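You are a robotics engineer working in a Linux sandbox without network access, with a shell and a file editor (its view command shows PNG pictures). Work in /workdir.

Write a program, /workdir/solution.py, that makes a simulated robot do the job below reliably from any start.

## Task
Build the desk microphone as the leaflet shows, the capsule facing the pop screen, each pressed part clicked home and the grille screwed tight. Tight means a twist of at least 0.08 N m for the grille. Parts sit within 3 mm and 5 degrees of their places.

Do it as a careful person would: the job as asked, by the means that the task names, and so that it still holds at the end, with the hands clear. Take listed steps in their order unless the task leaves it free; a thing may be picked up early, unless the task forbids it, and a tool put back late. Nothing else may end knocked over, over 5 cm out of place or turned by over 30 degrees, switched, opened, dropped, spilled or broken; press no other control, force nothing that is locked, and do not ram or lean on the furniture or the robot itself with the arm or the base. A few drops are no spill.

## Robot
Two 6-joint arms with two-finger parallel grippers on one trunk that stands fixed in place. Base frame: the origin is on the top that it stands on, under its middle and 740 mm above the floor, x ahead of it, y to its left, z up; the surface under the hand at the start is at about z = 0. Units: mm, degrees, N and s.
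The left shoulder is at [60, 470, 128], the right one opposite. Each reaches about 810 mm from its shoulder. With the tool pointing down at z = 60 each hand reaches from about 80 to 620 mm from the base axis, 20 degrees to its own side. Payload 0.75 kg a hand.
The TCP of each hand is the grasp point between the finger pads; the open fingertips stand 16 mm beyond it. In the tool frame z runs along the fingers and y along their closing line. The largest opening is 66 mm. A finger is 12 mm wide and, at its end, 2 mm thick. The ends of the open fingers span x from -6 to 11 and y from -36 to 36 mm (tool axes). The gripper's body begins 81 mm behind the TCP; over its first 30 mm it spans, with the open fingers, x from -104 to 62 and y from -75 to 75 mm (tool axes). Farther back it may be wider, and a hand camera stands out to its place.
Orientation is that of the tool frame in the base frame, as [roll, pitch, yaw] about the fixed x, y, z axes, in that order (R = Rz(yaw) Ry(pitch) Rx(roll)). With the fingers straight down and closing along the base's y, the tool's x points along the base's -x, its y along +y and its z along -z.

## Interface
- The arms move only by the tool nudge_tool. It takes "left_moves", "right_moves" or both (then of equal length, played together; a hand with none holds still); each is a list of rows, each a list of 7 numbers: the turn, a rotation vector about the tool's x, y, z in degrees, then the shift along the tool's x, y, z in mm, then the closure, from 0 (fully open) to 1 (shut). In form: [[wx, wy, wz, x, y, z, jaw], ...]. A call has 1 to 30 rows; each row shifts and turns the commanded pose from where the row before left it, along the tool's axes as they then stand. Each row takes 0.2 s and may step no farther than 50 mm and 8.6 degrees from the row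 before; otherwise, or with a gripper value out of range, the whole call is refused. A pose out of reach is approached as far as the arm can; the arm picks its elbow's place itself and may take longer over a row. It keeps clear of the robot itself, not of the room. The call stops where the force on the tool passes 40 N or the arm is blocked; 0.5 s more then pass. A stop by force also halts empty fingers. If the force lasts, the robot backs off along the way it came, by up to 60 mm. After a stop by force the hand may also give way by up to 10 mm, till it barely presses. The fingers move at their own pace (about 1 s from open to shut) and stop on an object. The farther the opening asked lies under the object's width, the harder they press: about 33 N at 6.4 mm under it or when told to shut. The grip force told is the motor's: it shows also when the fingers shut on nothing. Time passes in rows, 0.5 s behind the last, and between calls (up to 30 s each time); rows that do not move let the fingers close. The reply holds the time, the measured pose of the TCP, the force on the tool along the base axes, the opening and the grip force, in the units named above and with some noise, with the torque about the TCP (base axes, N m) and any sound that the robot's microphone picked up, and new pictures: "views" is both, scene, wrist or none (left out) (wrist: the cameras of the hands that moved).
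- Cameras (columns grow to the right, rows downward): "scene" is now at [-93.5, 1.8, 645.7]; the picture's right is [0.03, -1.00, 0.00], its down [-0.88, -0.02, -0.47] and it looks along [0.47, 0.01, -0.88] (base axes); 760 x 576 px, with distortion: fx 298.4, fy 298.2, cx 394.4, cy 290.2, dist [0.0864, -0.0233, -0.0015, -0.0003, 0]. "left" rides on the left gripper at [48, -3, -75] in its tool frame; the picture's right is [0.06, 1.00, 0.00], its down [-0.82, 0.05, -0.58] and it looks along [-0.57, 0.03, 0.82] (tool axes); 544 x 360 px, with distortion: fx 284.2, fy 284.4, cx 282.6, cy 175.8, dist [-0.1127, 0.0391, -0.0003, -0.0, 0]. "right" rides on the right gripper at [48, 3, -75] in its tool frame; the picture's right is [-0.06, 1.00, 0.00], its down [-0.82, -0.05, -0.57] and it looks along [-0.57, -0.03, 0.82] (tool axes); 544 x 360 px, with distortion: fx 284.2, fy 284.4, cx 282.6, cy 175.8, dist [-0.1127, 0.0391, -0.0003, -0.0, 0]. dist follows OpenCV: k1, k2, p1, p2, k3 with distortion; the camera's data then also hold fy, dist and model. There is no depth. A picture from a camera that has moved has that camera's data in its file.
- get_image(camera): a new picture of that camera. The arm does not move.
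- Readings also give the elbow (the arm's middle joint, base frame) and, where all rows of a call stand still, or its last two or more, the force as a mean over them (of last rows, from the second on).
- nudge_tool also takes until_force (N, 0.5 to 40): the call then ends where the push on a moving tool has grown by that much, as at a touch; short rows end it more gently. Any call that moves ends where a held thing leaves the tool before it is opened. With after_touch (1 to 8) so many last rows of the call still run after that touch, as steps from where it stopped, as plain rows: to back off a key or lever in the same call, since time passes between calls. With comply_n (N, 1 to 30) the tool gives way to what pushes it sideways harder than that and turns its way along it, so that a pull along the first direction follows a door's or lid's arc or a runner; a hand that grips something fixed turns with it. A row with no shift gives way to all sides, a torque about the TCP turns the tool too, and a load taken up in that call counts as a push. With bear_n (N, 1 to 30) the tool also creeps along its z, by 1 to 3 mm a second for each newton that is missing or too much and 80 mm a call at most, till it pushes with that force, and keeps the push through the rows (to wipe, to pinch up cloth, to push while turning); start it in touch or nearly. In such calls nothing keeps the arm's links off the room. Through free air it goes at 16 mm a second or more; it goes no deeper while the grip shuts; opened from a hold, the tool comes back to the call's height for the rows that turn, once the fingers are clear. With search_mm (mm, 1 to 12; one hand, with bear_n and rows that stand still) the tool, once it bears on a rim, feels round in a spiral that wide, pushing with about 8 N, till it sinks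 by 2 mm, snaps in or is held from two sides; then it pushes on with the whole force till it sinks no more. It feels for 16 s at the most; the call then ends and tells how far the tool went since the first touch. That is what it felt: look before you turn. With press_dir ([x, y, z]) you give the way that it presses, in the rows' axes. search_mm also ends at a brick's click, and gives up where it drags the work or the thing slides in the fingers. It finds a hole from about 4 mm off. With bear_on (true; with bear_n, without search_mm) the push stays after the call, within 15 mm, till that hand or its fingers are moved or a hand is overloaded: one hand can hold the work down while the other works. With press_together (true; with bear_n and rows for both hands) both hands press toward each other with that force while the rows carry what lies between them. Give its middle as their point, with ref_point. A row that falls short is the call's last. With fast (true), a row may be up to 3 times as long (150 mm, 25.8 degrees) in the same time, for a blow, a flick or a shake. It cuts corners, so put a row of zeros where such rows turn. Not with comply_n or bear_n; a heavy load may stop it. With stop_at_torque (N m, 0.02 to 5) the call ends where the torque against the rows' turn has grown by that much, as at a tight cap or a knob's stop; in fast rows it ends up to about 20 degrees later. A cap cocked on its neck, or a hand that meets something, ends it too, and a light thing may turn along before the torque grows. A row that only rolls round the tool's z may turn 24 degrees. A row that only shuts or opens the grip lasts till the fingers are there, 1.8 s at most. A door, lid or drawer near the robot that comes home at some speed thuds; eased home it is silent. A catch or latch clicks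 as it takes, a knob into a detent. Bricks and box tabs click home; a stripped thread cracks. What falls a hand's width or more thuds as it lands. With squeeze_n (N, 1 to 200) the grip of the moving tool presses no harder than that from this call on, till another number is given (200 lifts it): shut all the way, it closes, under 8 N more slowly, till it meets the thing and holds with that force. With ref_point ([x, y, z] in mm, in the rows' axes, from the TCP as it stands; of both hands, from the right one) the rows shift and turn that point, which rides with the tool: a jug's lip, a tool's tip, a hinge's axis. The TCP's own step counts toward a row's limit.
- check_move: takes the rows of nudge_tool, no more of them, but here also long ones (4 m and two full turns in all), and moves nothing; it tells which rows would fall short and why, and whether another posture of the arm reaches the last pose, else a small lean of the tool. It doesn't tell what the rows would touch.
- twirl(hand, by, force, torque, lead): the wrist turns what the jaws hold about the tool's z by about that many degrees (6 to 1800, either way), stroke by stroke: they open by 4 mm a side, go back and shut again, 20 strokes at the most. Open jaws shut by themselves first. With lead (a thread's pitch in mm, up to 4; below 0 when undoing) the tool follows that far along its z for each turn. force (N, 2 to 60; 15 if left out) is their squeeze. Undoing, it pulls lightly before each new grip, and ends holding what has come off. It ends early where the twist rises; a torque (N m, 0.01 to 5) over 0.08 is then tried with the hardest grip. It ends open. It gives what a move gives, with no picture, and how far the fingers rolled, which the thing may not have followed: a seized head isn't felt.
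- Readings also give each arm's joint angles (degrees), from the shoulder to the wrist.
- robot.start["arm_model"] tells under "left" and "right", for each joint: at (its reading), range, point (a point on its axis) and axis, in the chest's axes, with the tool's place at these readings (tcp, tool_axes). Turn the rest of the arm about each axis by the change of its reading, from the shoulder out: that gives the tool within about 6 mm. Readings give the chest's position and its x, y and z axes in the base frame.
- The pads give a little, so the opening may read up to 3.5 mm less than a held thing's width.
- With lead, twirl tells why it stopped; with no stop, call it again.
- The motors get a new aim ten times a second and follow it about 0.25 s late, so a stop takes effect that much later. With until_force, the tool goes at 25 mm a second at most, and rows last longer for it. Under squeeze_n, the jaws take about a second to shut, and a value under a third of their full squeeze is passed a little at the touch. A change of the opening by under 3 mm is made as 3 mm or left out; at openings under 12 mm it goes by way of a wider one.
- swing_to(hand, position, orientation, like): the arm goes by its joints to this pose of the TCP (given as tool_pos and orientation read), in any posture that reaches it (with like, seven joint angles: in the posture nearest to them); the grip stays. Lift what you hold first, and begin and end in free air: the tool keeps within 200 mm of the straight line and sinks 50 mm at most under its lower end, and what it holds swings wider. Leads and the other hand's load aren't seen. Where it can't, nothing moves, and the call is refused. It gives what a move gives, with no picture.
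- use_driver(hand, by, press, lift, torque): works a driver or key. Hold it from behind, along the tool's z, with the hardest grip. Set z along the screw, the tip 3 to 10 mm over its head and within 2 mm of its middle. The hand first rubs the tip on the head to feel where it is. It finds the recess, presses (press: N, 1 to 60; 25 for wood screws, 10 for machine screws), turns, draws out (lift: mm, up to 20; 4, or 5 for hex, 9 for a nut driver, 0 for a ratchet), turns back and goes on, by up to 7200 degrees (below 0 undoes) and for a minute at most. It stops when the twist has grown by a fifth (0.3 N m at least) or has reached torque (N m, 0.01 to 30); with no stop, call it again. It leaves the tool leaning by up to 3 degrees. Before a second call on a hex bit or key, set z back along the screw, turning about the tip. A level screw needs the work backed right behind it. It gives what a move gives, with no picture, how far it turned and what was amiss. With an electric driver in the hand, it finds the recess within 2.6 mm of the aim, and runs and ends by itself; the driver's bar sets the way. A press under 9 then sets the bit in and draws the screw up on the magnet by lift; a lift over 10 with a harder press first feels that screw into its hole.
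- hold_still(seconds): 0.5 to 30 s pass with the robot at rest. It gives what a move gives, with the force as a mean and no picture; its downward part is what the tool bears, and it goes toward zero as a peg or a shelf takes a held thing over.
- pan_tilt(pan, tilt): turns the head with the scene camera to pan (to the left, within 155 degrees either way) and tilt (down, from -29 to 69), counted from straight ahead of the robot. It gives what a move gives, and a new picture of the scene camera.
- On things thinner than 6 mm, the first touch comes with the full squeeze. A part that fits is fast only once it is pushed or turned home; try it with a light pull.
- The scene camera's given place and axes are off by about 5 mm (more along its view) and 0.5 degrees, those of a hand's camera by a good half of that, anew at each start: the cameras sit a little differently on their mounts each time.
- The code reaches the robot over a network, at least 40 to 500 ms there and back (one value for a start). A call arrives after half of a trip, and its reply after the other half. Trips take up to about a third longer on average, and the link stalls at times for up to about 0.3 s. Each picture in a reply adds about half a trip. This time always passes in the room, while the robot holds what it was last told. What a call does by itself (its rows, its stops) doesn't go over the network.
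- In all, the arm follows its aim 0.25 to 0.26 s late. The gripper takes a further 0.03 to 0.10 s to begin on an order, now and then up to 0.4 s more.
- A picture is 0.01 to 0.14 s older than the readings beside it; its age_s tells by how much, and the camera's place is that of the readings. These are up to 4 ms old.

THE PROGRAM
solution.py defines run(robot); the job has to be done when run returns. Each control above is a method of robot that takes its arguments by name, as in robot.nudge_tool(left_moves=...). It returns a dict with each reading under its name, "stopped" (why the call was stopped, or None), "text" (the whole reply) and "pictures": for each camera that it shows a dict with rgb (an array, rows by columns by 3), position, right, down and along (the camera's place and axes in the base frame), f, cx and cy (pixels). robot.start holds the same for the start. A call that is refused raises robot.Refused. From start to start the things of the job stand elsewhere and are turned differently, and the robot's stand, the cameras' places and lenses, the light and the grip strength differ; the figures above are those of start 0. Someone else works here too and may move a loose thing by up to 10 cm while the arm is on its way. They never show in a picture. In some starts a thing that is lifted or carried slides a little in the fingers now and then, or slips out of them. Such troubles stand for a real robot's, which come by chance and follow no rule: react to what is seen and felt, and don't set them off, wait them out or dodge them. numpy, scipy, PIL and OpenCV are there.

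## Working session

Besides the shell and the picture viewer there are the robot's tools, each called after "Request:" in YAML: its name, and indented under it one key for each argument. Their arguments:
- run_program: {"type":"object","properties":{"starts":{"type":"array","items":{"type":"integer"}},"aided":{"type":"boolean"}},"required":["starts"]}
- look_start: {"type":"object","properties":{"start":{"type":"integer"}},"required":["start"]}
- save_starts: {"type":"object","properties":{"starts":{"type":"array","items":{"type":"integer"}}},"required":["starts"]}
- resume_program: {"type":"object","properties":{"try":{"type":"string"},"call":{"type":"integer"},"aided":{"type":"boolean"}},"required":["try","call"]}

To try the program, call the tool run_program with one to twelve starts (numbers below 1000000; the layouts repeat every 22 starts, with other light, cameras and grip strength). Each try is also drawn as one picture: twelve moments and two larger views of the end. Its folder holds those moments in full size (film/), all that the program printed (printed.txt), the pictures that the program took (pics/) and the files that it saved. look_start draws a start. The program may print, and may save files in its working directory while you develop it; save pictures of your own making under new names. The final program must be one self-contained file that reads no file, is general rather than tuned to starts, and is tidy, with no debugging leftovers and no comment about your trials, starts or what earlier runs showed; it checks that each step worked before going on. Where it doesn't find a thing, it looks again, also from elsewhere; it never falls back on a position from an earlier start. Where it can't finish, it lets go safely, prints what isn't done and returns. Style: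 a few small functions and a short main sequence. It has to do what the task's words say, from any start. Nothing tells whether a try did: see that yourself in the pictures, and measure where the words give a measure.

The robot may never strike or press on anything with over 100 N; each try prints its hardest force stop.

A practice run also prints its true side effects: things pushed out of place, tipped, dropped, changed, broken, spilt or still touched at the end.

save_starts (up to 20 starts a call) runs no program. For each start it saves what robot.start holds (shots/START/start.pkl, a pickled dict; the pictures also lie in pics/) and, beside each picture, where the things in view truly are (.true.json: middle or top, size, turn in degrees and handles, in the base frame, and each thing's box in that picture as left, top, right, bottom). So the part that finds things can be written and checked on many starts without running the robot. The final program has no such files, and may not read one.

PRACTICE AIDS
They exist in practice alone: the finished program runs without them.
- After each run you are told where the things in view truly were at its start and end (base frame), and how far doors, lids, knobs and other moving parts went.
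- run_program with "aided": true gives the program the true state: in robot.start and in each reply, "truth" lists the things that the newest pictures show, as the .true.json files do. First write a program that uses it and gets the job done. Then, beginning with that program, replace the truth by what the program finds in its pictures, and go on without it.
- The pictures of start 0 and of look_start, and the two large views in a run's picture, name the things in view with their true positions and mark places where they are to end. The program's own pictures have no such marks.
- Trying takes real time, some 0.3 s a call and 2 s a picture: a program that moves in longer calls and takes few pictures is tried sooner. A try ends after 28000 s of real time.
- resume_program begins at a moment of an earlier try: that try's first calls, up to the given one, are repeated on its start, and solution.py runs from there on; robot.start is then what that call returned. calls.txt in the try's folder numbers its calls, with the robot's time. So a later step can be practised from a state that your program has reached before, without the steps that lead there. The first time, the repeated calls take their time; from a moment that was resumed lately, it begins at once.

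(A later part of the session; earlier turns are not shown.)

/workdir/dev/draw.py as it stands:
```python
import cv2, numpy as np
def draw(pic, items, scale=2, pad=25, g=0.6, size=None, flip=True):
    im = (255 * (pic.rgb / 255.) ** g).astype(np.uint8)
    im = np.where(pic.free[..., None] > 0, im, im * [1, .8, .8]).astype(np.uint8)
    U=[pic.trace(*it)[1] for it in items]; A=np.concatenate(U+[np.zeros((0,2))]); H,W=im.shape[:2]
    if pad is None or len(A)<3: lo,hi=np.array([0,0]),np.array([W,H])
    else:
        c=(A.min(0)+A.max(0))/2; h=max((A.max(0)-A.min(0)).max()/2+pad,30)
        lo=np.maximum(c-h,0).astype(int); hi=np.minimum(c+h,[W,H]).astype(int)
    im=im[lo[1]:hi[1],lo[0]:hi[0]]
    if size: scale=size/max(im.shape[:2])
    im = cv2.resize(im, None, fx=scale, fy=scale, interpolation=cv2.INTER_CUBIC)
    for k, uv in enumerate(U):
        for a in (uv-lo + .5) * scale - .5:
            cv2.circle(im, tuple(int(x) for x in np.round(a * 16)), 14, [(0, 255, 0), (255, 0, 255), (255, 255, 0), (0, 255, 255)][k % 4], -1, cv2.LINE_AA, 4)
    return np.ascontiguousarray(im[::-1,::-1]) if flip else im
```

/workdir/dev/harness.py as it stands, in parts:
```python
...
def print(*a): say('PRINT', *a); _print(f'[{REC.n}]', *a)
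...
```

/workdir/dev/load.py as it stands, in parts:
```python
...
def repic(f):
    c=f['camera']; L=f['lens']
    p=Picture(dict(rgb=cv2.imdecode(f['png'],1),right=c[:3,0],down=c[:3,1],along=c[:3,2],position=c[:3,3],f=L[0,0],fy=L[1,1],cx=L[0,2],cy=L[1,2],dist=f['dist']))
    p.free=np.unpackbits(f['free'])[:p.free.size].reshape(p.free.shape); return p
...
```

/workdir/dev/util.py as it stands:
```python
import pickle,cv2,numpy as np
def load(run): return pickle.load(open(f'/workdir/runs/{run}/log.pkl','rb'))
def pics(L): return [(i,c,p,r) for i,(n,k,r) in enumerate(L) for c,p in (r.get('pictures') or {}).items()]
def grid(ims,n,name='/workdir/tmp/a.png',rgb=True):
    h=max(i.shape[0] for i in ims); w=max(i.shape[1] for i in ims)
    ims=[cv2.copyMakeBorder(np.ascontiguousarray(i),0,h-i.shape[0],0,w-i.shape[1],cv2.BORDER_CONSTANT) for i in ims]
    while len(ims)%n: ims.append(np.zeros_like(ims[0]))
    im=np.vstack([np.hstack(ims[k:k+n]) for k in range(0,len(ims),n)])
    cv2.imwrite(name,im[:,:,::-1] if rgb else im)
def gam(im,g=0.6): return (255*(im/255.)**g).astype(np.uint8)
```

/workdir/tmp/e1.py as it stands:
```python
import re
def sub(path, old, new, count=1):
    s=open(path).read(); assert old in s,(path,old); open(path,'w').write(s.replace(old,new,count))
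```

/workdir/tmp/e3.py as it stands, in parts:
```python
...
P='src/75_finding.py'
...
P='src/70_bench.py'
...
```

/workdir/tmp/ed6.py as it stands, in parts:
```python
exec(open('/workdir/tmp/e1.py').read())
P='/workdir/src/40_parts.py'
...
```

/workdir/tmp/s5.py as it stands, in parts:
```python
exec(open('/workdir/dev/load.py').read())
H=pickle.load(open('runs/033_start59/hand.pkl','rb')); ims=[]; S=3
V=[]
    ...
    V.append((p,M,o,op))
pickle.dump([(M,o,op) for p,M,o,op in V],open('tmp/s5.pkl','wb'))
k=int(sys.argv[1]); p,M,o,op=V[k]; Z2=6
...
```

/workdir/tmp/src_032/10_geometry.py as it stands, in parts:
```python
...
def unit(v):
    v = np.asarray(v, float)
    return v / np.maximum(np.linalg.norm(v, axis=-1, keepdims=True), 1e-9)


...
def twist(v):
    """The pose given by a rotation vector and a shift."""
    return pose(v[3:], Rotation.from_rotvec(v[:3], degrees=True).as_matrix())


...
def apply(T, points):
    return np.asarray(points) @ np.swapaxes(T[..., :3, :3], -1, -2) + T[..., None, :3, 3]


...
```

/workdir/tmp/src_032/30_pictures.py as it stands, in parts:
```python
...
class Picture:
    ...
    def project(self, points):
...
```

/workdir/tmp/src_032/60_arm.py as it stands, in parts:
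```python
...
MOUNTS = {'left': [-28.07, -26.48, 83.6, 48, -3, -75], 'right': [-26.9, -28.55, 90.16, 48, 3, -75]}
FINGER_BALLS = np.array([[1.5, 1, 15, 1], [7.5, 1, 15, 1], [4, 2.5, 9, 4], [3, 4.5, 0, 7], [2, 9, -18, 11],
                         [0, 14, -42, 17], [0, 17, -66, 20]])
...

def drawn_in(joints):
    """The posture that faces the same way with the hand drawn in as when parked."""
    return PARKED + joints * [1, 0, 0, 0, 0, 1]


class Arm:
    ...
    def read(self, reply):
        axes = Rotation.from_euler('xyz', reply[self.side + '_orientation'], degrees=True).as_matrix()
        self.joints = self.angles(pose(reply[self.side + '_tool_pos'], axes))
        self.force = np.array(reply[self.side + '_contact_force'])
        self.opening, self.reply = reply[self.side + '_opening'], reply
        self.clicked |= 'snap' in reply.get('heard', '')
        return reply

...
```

View /workdir/tmp/v0.png

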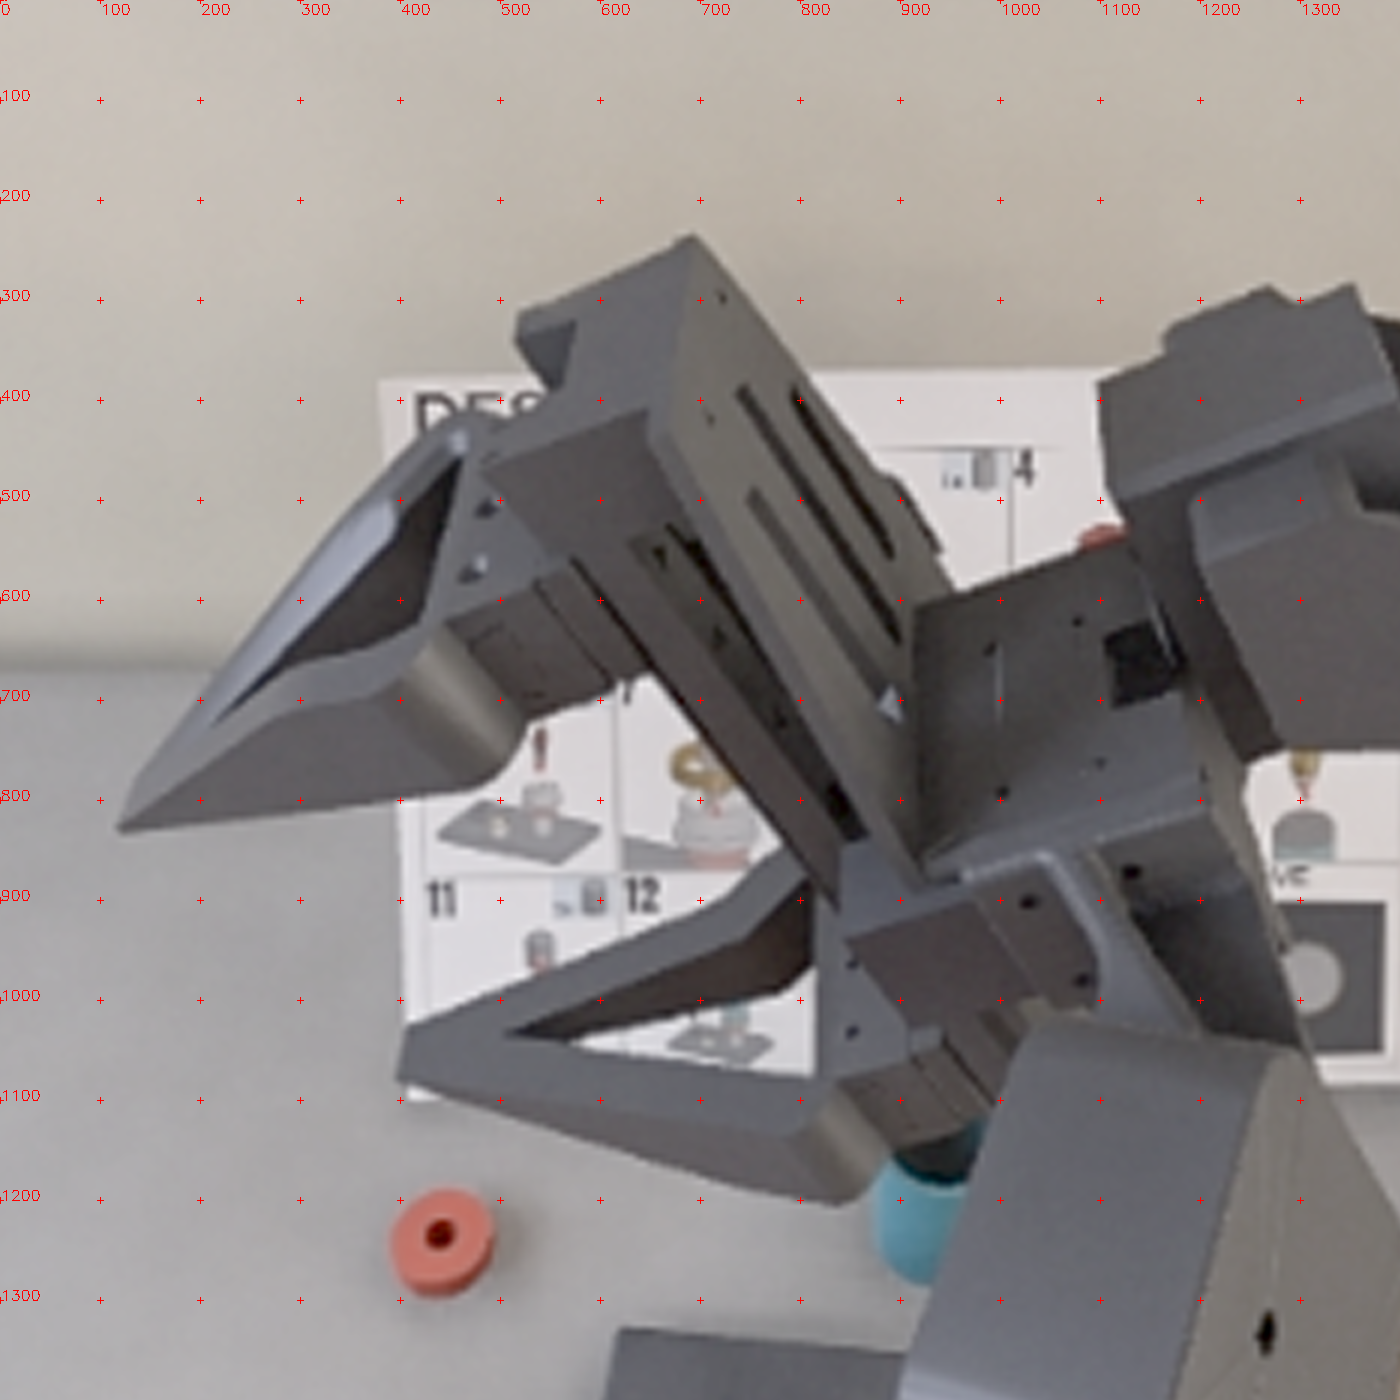

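View /workdir/tmp/v2.png

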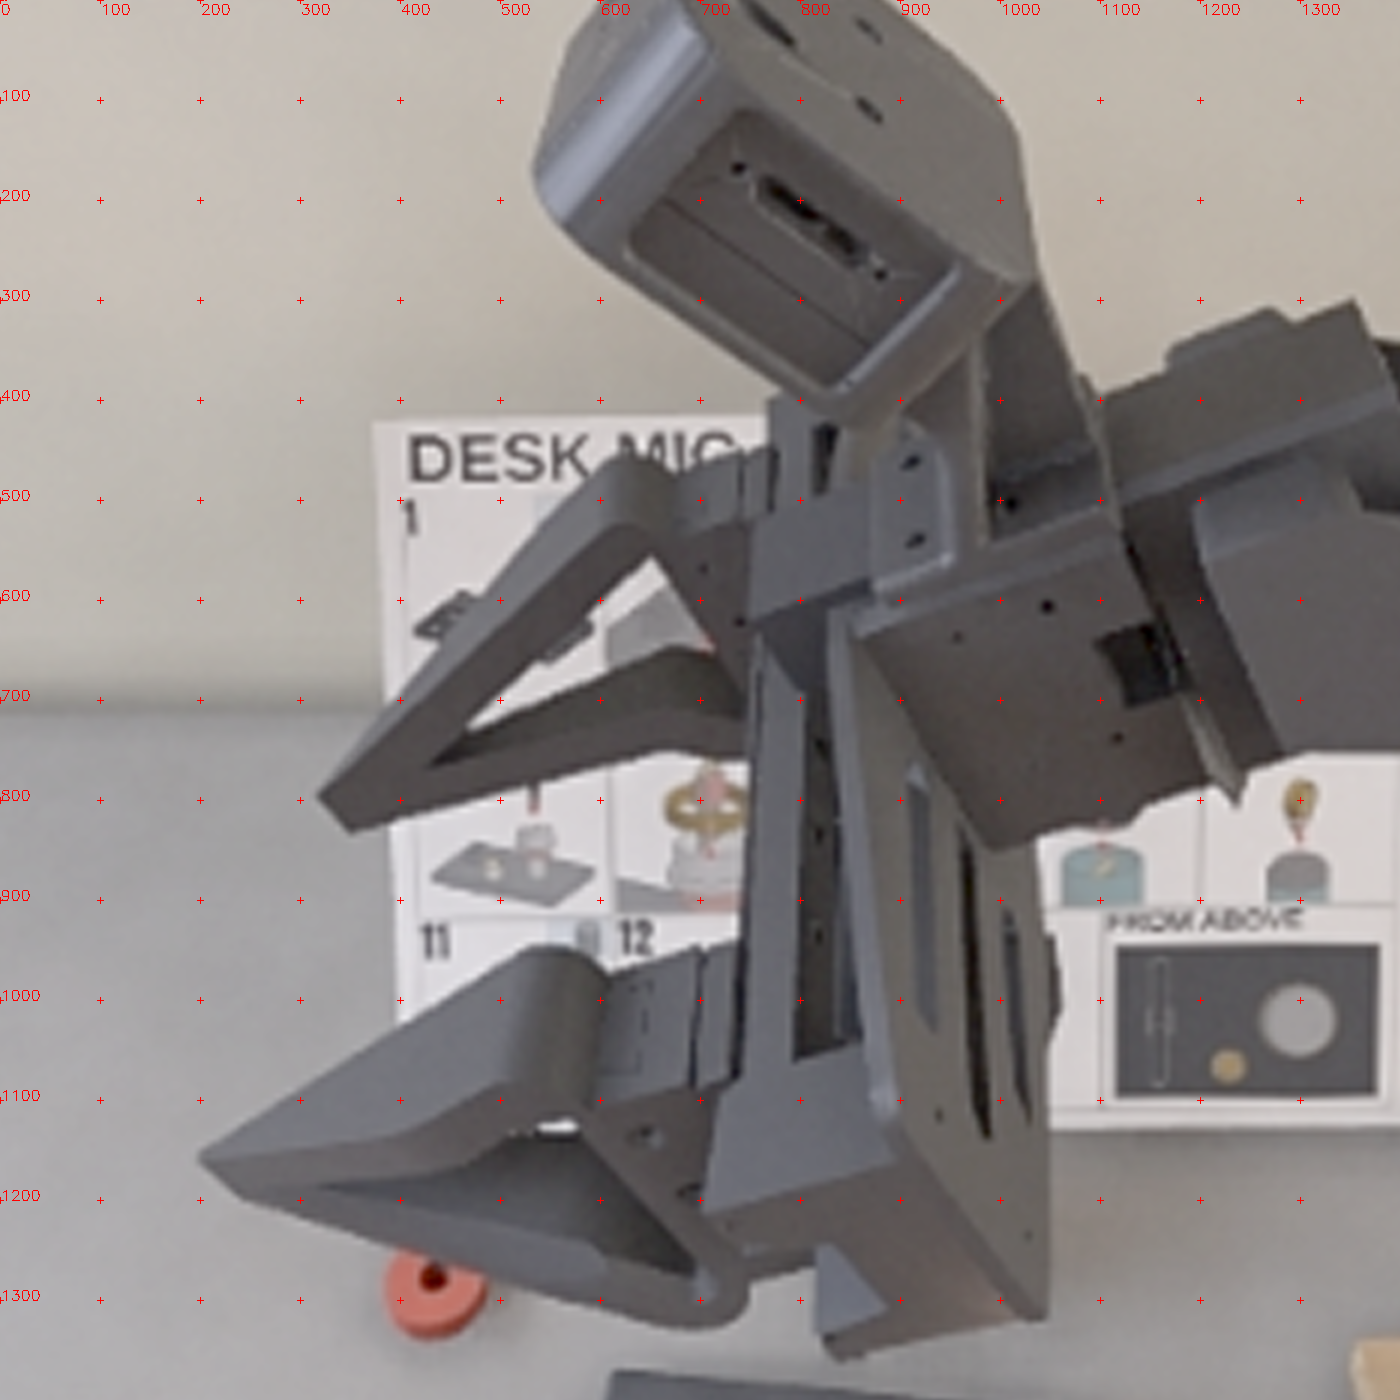

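View /workdir/tmp/v4.png

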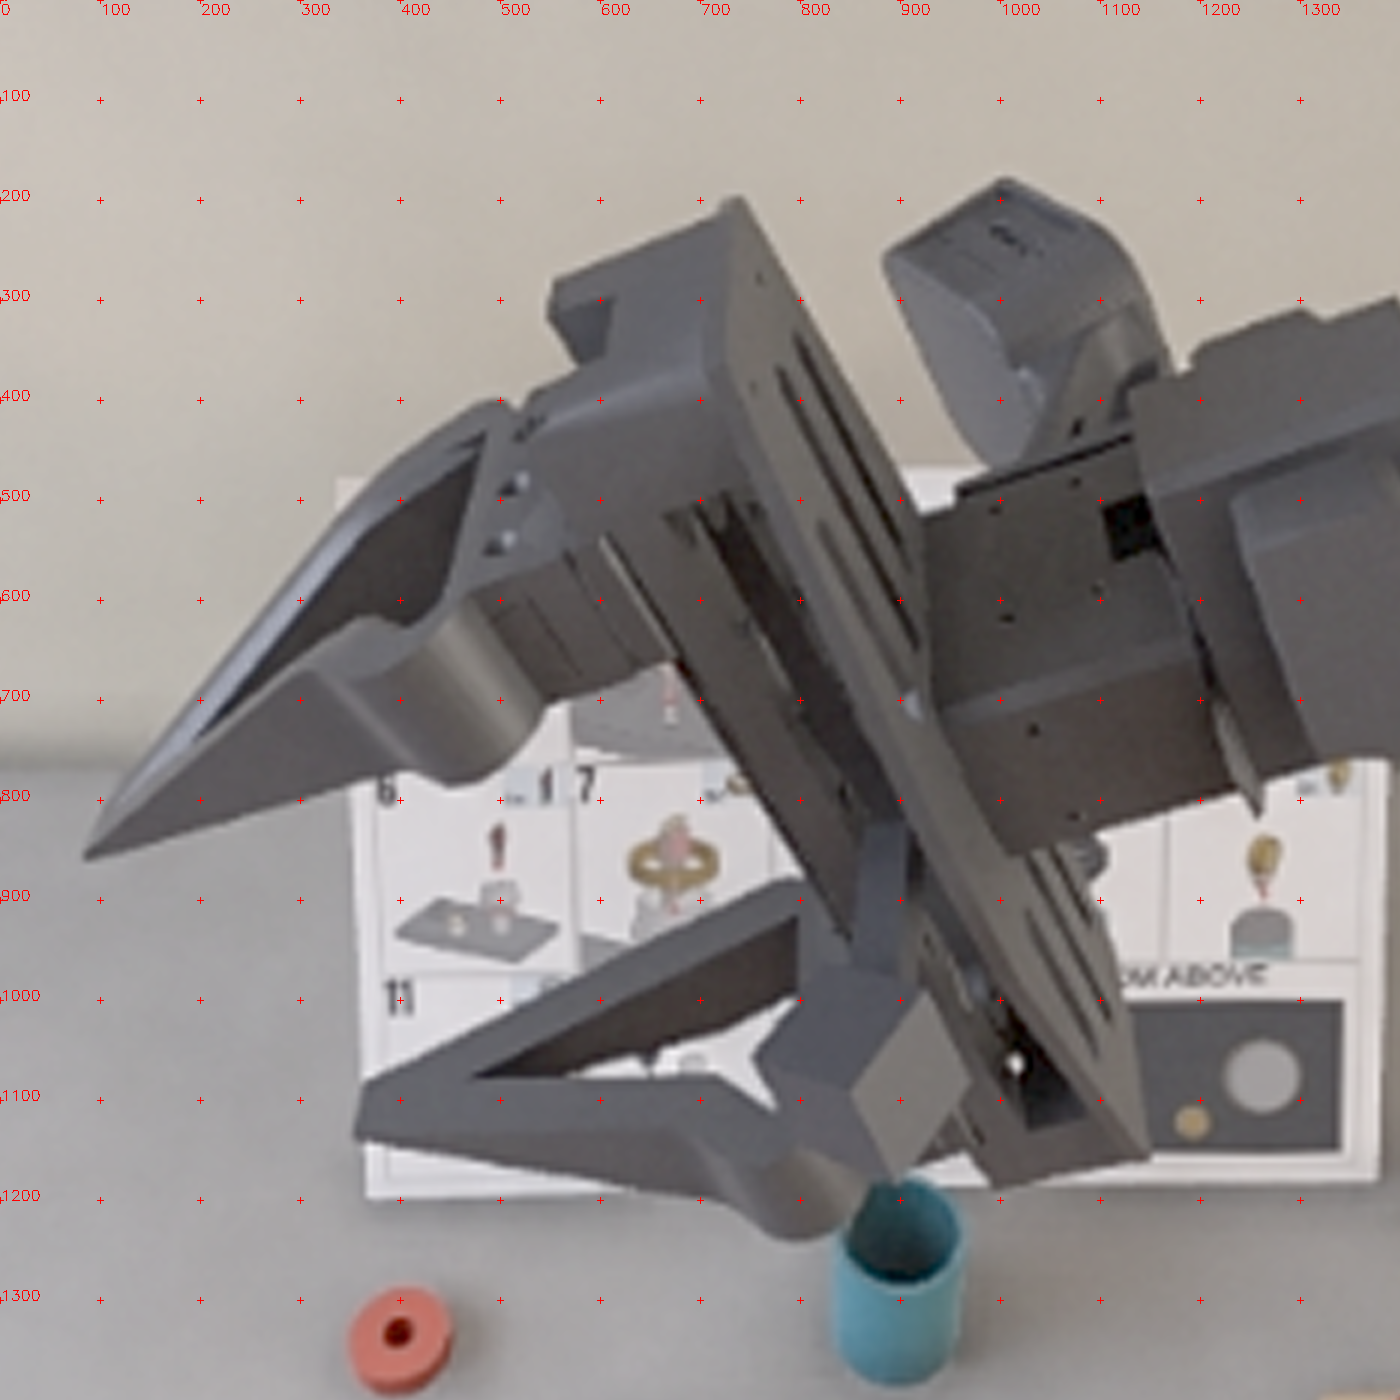

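```bash
cd /workdir && cat > tmp/s6.py <<'EOF'
exec(open('/workdir/dev/load.py').read())
from scipy.optimize import least_squares
H=pickle.load(open('runs/033_start59/hand.pkl','rb')); V=pickle.load(open('tmp/s5.pkl','rb')); P=[repic(h[0]) for h in H]
obs={'A':[(0,-1,482,468),(2,1,702,1212),(4,1,552,285)],'B':[(0,-1,517,315),(2,1,838,1360),(4,1,528,400),(4,-1,1000,1188)],
'C':[(0,-1,650,425),(2,1,890,1140),(4,1,738,197)],'D':[(0,-1,694,235),(2,1,1045,1318),(4,1,720,375),(4,-1,1150,1158)],
'kn-out':[(0,-1,400,675),(2,1,535,1080),(2,-1,625,457),(0,1,830,1205),(4,1,495,400)],'kn-in':[(0,-1,490,785),(2,1,550,947),(2,-1,630,525),(0,1,800,1128)],
'kp-out':[(4,1,400,655),(2,1,720,1328),(0,-1,470,412),(4,-1,800,1240)],'kp-in':[(4,1,470,785),(4,-1,790,1150)],
'T1':[(0,-1,120,832),(0,1,397,1080),(2,-1,318,797),(2,1,200,1158),(4,-1,366,1085)],'T2':[(0,1,408,1027),(2,-1,350,832),(4,1,85,858),(4,-1,355,1138)]}
known={'T1':[-.5,33,16],'T2':[9.2,33,16]}; names=[n for n in obs if n not in known]
def cam(x,v): return twist(np.r_[0,0,0,x[:3]+0*x[3:6]])@V[v][0]@twist(x[6+3*v:12+3*v])
def res(x):
    pts=dict(zip(names,x[24:].reshape(-1,3)),**known); r=[]
    for n,O in obs.items():
        for v,s,u,w in O:
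            r+=list((P[v].project(apply(cam(x,v),[np.array(pts[n])*[1,s,1]]))[0]+.5)*6-2*V[v][1]-[u,w])
    return np.r_[np.array(r)/6,x[:6]/6,x[6:24]/np.tile([.7,.7,.7,1.5,1.5,1.5],3)]
s=least_squares(res,np.r_[np.zeros(24),np.tile([0,60,-70.],len(names))]); x=s.x
print(x[:24].round(1)); print(np.abs(res(x)).max())
for n,p in zip(names,x[24:].reshape(-1,3)): print(n,p.round())
pickle.dump([cam(x,v//2*2) for v in range(6)],open('tmp/s6.pkl','wb'))
EOF
python3 tmp/s6.py
```

```text
[ 2.4  2.5 -1.7  0.  -0.  -0.   0.4  0.6  1.2  0.4 -0.1  0.6  0.2 -0.2 -0.   0.4  0.2  0.  -0.3 -0.3  0.4  0.4  0.3 -0.7]
3.185903311033144
A [-15.  73. -72.]
B [ 14.  75. -73.]
C [-20.  73. -95.]
D [ 18.  72. -95.]
kn-out [-24.  57. -53.]
kn-in [-25.  39. -54.]
kp-out [ 28.  58. -50.]
kp-in [ 28.  40. -51.]
```

```bash
cd /workdir && cat > tmp/s7.py <<'EOF'
exec(open('/workdir/dev/load.py').read())
H=pickle.load(open('runs/033_start59/hand.pkl','rb')); ims=[]; CAM=pickle.load(open('tmp/s6.pkl','rb'))
for k in (0,2,4,3):
    d,T,op,_=H[k]
    p=repic(d); M=CAM[k]; S=2.6
    fingers = FINGER_BALLS + [0, op / 2, 0, 0]
    hand = np.vstack([fingers, fingers * [1, -1, 1, 1], HAND_BALLS])
    im=cv2.resize(((p.rgb/255.)**.6*255).astype(np.uint8),None,fx=S,fy=S,interpolation=cv2.INTER_CUBIC)
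    c=apply(M,hand[:,:3]); mask=np.zeros(im.shape[:2],np.uint8)
    sph=unit(np.random.default_rng(0).normal(size=(600,3)))
    for cc,r in zip(c,hand[:,3]): cv2.fillConvexPoly(mask,cv2.convexHull(((p.project(cc+r*sph)+.5)*S).astype(np.int32)),1)
    cv2.drawContours(im,cv2.findContours(mask,cv2.RETR_LIST,cv2.CHAIN_APPROX_NONE)[0],-1,(0,255,0),1)
    m=(p.project(apply(M,[[0,0,-80]]))[0]*S).astype(int)
    ims.append(im[max(m[1]-450,0):m[1]+450,max(m[0]-330,0):m[0]+330])
grid(ims,2)
EOF
cat > tmp/e2.py <<'EOF'
exec(open('/workdir/tmp/e1.py').read())
s=open('/workdir/src/60_arm.py').read()
a=s.index('FINGER_BALLS ='); b=s.index('\n\ndef drawn_in')
s=s[:a]+'''FINGER_BALLS = np.array([[1.5, 1, 15, 1], [7.5, 1, 15, 1], [4, 2.5, 9, 4], [3, 4.5, 0, 7], [2, 8, -16, 11],
                         [13, 12, -33, 11], [-9, 12, -33, 11], [18, 15, -51, 12], [-15, 15, -51, 12], [0, 16, -66, 17]])
HAND_BALLS = np.array([[7, -64, -84, 17], [-8, -64, -84, 17], [7, 64, -84, 17], [-8, 64, -84, 17],
                       [0, -34, -92, 23], [0, 34, -92, 23], [0, 0, -102, 28], [46, -9, -90, 17], [46, 9, -90, 17],
                       [-48, 0, -112, 24], [-78, 0, -116, 26], [-102, 0, -120, 26], [0, 0, -135, 36],
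                       [0, 0, -170, 33], [0, 0, -200, 33]])
'''+s[b:]
open('/workdir/src/60_arm.py','w').write(s)
EOF
python3 tmp/e2.py; python3 tmp/s7.py
```

```text
(no output)
```

View /workdir/tmp/a.png

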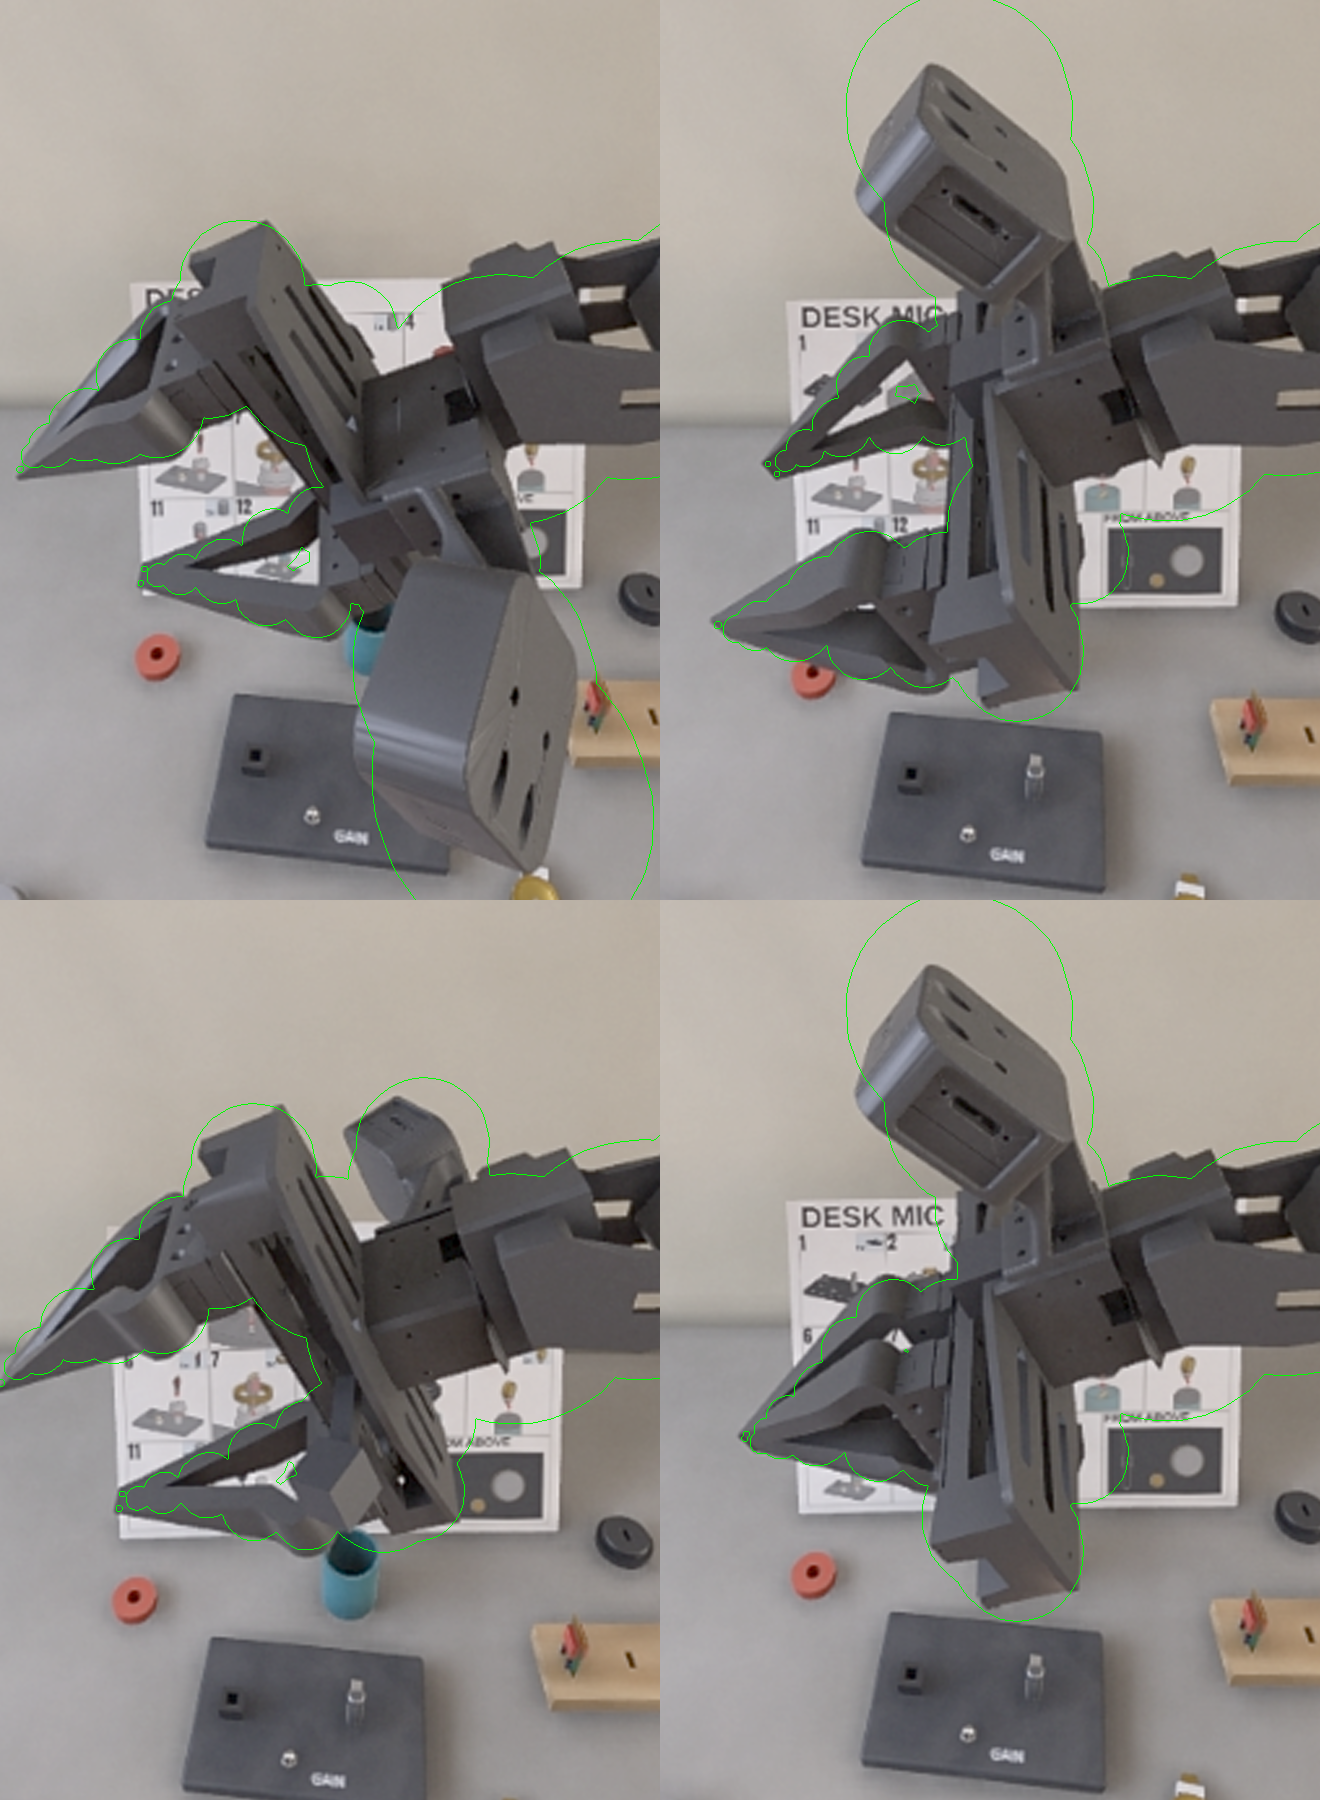

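```bash
cd /workdir && cat > tmp/e2.py <<'EOF'
exec(open('/workdir/tmp/e1.py').read())
sub('/workdir/src/60_arm.py','''                       [-48, 0, -112, 24], [-78, 0, -116, 26], [-102, 0, -120, 26], [0, 0, -135, 36],
                       [0, 0, -170, 33], [0, 0, -200, 33]])''','''                       [-45, 0, -114, 22], [-72, 0, -120, 27], [-88, -10, -109, 19], [-88, 10, -109, 19],
                       [0, 0, -135, 36], [0, 0, -170, 34], [0, 0, -200, 34]])''')
EOF
python3 tmp/e2.py; python3 tmp/s7.py
cat > tmp/s8.py <<'EOF'
exec(open('/workdir/dev/load.py').read())
for d in sorted(glob.glob(f'/workdir/runs/{sys.argv[1]}_*')):
    C=pickle.load(open(d+'/calls.pkl','rb')); last={}
    for i,(n,k,r) in enumerate(C):
        for t in r.get('truth') or []:
            if t['name'] in ('microphone foot','parts rack'):
                v=np.r_[t['centre'][:2],t['yaw']]
                if t['name'] in last and abs((v-last[t['name']][0]+90)%180-90).max()>2.5: print(d[-7:],t['name'],last[t['name']][1],'->',i+1,v-last[t['name']][0])
                last[t['name']]=v,i+1
EOF
python3 tmp/s8.py 032
```

```text
start36 microphone foot 591 -> 592 [1. 3. 2.]
start49 microphone foot 708 -> 709 [ 3. -2. -2.]
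start49 microphone foot 709 -> 710 [ 6. -3. -3.]
start60 parts rack 262 -> 263 [-2. -3.  0.]
```

View /workdir/tmp/a.png

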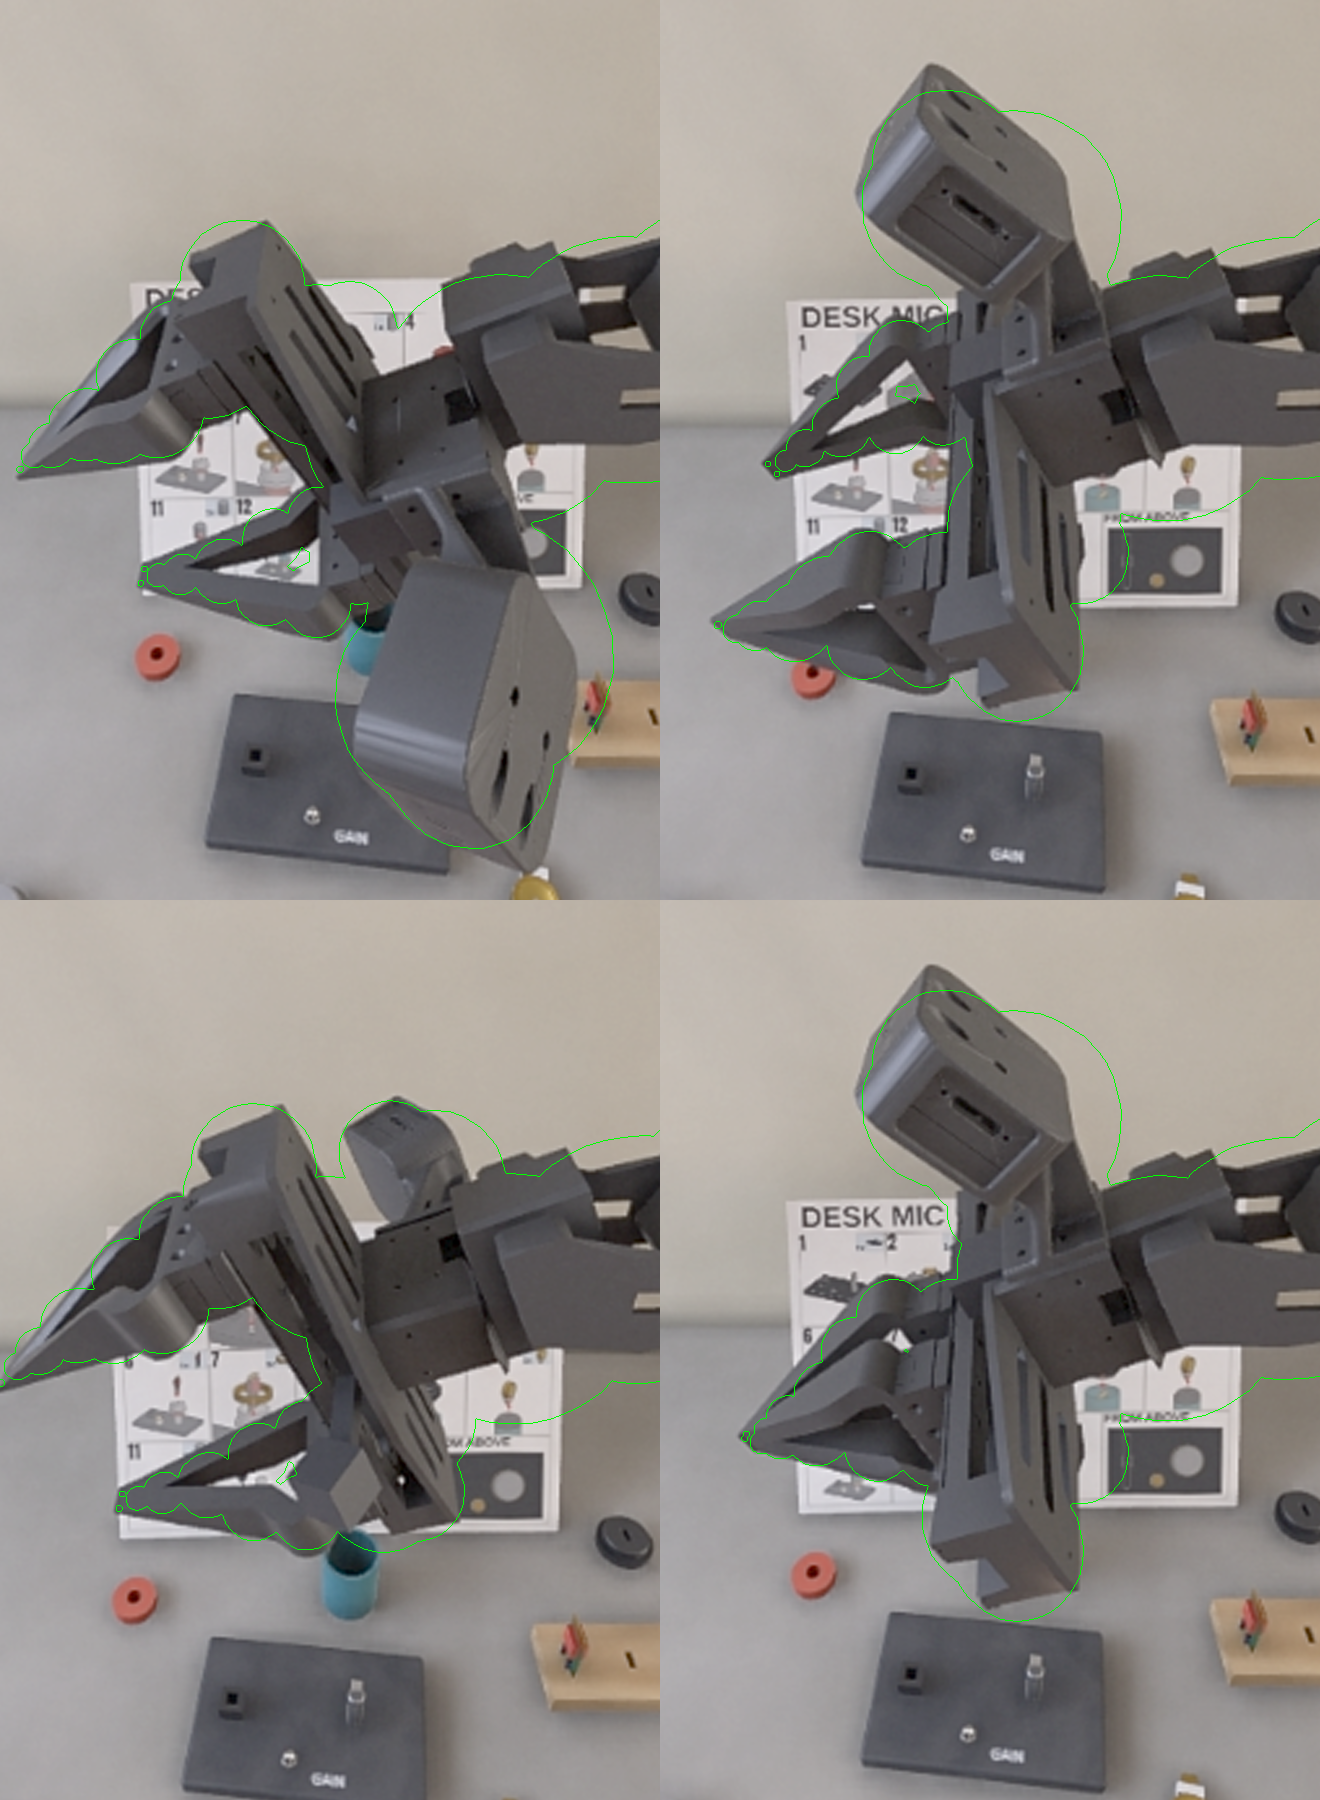

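```bash
cd /workdir && cat > tmp/e2.py <<'EOF'
exec(open('/workdir/tmp/e1.py').read())
sub('/workdir/src/60_arm.py','''[-45, 0, -114, 22], [-72, 0, -120, 27], [-88, -10, -109, 19], [-88, 10, -109, 19],''','''[-45, 0, -114, 22], [-70, 0, -118, 25], [-90, -9, -111, 22], [-90, 9, -111, 22],''')
EOF
python3 tmp/e2.py; sed -n '/SCREW_DOWN/,/==== 10/p' runs/032_start49/dev.txt | cut -c1-150; python3 - <<'EOF'
import pickle
C=pickle.load(open('/workdir/runs/032_start49/calls.pkl','rb'))
for c in range(700,716):
    n,k,r=C[c-1]; s='left' if 'left_moves' in k or k.get('hand')=='left' else 'right'
    print(c,n,r.get(s+'_tool_pos'),r.get(s+'_opening'),r.get(s+'_contact_force'),[(t['centre'],t['yaw']) for t in r.get('truth') or [] if t['name'] in ('microphone foot','grille')], [round(x,2) for x in k[s+'_moves'][0]][-1] if n=='nudge_tool' else '')
EOF
```

```text
[608 924]  SCREW_DOWN grille
[612 932]   fit197 look foot q=0.59 d [-0.07 -0.02  0.09 -0.15 -1.33 -0.07] prior [0.2 0.2 0.3 0.9 1.  0.8] 0.2s
[612 932]   fit198 look grille q=0.44 d [ 0.04 -0.18  0.02  0.79  0.28 -0.18] prior [0.7 1.3 1.5 0.8 0.6 0.8] 0.2s
[614 936]       settle off [ 1.01  0.45 -6.4 ] rot [0.1 0.9 0.1] F [1.1 4.7 1.3] op 64.5
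[615 938]       settle off [ 1.54 -0.29  1.15] rot [-0.1 -0.3  0.1] F [0.5 4.2 0.7] op 64.5
[616 940]       settle off [-0.5   0.79 -0.16] rot [-0.1 -0.   0.1] F [0.6 4.4 1.7] op 64.5
[618 960]    twirl [137.9, -55.9, 194.0] None 240.0
[620 965]       settle off [1.84 1.12 1.76] rot [-0.1 -0.4  0. ] F [0.8 4.5 1.4] op 66.0
[621 967]       settle off [-2.19 -1.12 -0.67] rot [ 0.   0.1 -0.1] F [1.  4.7 1.4] op 66.0
[622 970]       settle off [ 0.23 -0.23  0.74] rot [ 0.  -0.  -0.1] F [1.1 4.2 0.9] op 66.0
[624 990]    twirl [138.4, -55.6, 196.8] None 240.0
[626 994]       settle off [ 2.25 -0.21 -0.05] rot [-0.1 -0.2 -0.3] F [0.5 5.5 1.8] op 66.0
[627 997]       settle off [-1.27  0.39  1.84] rot [ 0.  -0.1 -0.3] F [1.1 4.  1.5] op 66.0
[628 999]       settle off [ 0.03  0.97 -0.26] rot [0.1 0.1 0.1] F [0.2 5.5 1.5] op 66.0
[630 1019]    twirl [138.1, -56.1, 194.6] None 240.0
[632 1023]       settle off [-1.06  0.41  0.65] rot [ 0.  -0.2 -0.4] F [0.7 5.1 1.7] op 66.0
[633 1026]       settle off [-0.67 -0.49  1.65] rot [ 0.  -0.2  0. ] F [1.3 4.1 2. ] op 66.0
[634 1028]       settle off [ 0.65 -0.02  1.45] rot [ 0.1 -0.1  0. ] F [1.1 3.8 1. ] op 66.0
[636 1048]    twirl [137.6, -57.1, 196.2] None 240.0
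[638 1052]       settle off [ 0.32  0.81 -0.15] rot [-0.1 -0.2  0. ] F [0.8 4.5 0.6] op 66.0
[640 1070]    twirl [138.1, -55.6, 200.5] the twist at the wrist rose to the torque asked for 106.0
[642 1075]       settle off [ 0.62  0.74 -0.67] rot [-0.1  0.2 -0.3] F [0.8 5.4 0.9] op 66.0
[643 1077]       settle off [ 0.98 -0.1  -0.54] rot [ 0.2 -0.2 -0.3] F [1.7 3.8 1.4] op 66.0
[644 1079]       settle off [0.02 0.39 1.14] rot [-0.1 -0.1  0. ] F [1.  4.8 1.8] op 66.0
[646 1093]    twirl [138.3, -54.8, 201.7] the twist at the wrist rose to the torque asked for 0.0
[648 1095]   fit199 look foot q=0.60 d [-0.   -0.03 -0.3   0.17  0.43 -0.  ] prior [0.2 0.2 5.  4.  4.  0.7] 1.3s
[648 1095]   fit200 look grille q=0.40 d [-0.49  0.62  0.01 -0.1   0.6  -1.07] prior [1.1 1.3 1.5 2.1 2.1 3.1] 0.2s
[648 1095]   JOINED grille {'centre': [136.0, -51.0, 184.0], 'size': [50.0, 50.0, 65.0], 'yaw': -44.0}
[648 1095] ==== 10 pop screen
700 nudge_tool [149.1, 36.0, 108.8] 5.5 [9.9, -1.4, 10.7] [([134.0, -16.0, 38.0], -90.0), ([130.0, -51.0, 185.0], -45.0)] 1.0
701 nudge_tool [149.3, 35.6, 105.9] 5.5 [9.2, -3.7, 16.1] [([134.0, -16.0, 38.0], -90.0), ([130.0, -51.0, 185.0], -45.0)] 1.0
702 nudge_tool [149.4, 35.6, 105.8] 5.5 [9.4, -1.9, 10.6] [([134.0, -16.0, 38.0], -90.0), ([130.0, -51.0, 185.0], -45.0)] 1.0
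703 nudge_tool [149.4, 35.6, 105.7] 5.5 [6.6, -2.0, 4.0] [([134.0, -16.0, 38.0], -90.0), ([130.0, -51.0, 185.0], -45.0)] 1.0
704 nudge_tool [149.4, 35.6, 105.7] 5.5 [5.1, 1.1, 2.1] [([134.0, -16.0, 38.0], -90.0), ([130.0, -51.0, 185.0], -45.0)] 1.0
705 nudge_tool [149.3, 35.5, 105.7] 5.5 [6.6, 1.3, 0.9] [([134.0, -16.0, 38.0], -90.0), ([130.0, -51.0, 185.0], -45.0)] 1.0
706 nudge_tool [144.4, 35.2, 107.0] 5.7 [4.1, -5.6, -2.1] [([133.0, -16.0, 40.0], -90.0), ([125.0, -51.0, 186.0], -45.0)] 1.0
707 nudge_tool [144.1, 35.4, 107.1] 5.7 [3.4, -4.8, -4.6] [([133.0, -16.0, 40.0], -90.0), ([124.0, -51.0, 186.0], -45.0)] 1.0
708 nudge_tool [141.4, 37.9, 109.0] 6.0 [2.4, 1.8, 3.5] [([132.0, -16.0, 42.0], -91.0), ([117.0, -51.0, 187.0], -45.0)] 1.0
709 nudge_tool [145.9, 36.1, 108.9] 6.0 [1.9, 5.6, 3.5] [([135.0, -18.0, 41.0], -93.0), ([120.0, -52.0, 187.0], -47.0)] 1.0
710 nudge_tool [154.7, 34.1, 107.8] 6.0 [6.0, 1.8, 6.7] [([141.0, -21.0, 40.0], -96.0), ([128.0, -55.0, 186.0], -51.0)] 1.0
711 nudge_tool [154.9, 33.9, 107.9] 6.0 [7.2, 2.1, 7.1] [([141.0, -22.0, 40.0], -97.0), ([129.0, -56.0, 186.0], -51.0)] 1.0
712 nudge_tool [153.4, 34.1, 108.8] 6.0 [7.8, 1.6, 6.0] [([140.0, -21.0, 40.0], -96.0), ([128.0, -55.0, 186.0], -51.0)] 1.0
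713 nudge_tool [152.7, 34.6, 110.6] 6.0 [8.1, -2.5, 8.7] [([140.0, -21.0, 40.0], -96.0), ([127.0, -55.0, 186.0], -51.0)] 1.0
714 nudge_tool [152.8, 34.7, 110.5] 6.0 [8.0, -3.8, 8.8] [([140.0, -21.0, 40.0], -97.0), ([127.0, -55.0, 186.0], -51.0)] 1.0
715 nudge_tool [153.3, 34.5, 108.9] 6.0 [9.6, 1.0, 12.2] [([140.0, -21.0, 40.0], -97.0), ([127.0, -55.0, 186.0], -51.0)] 1.0
```

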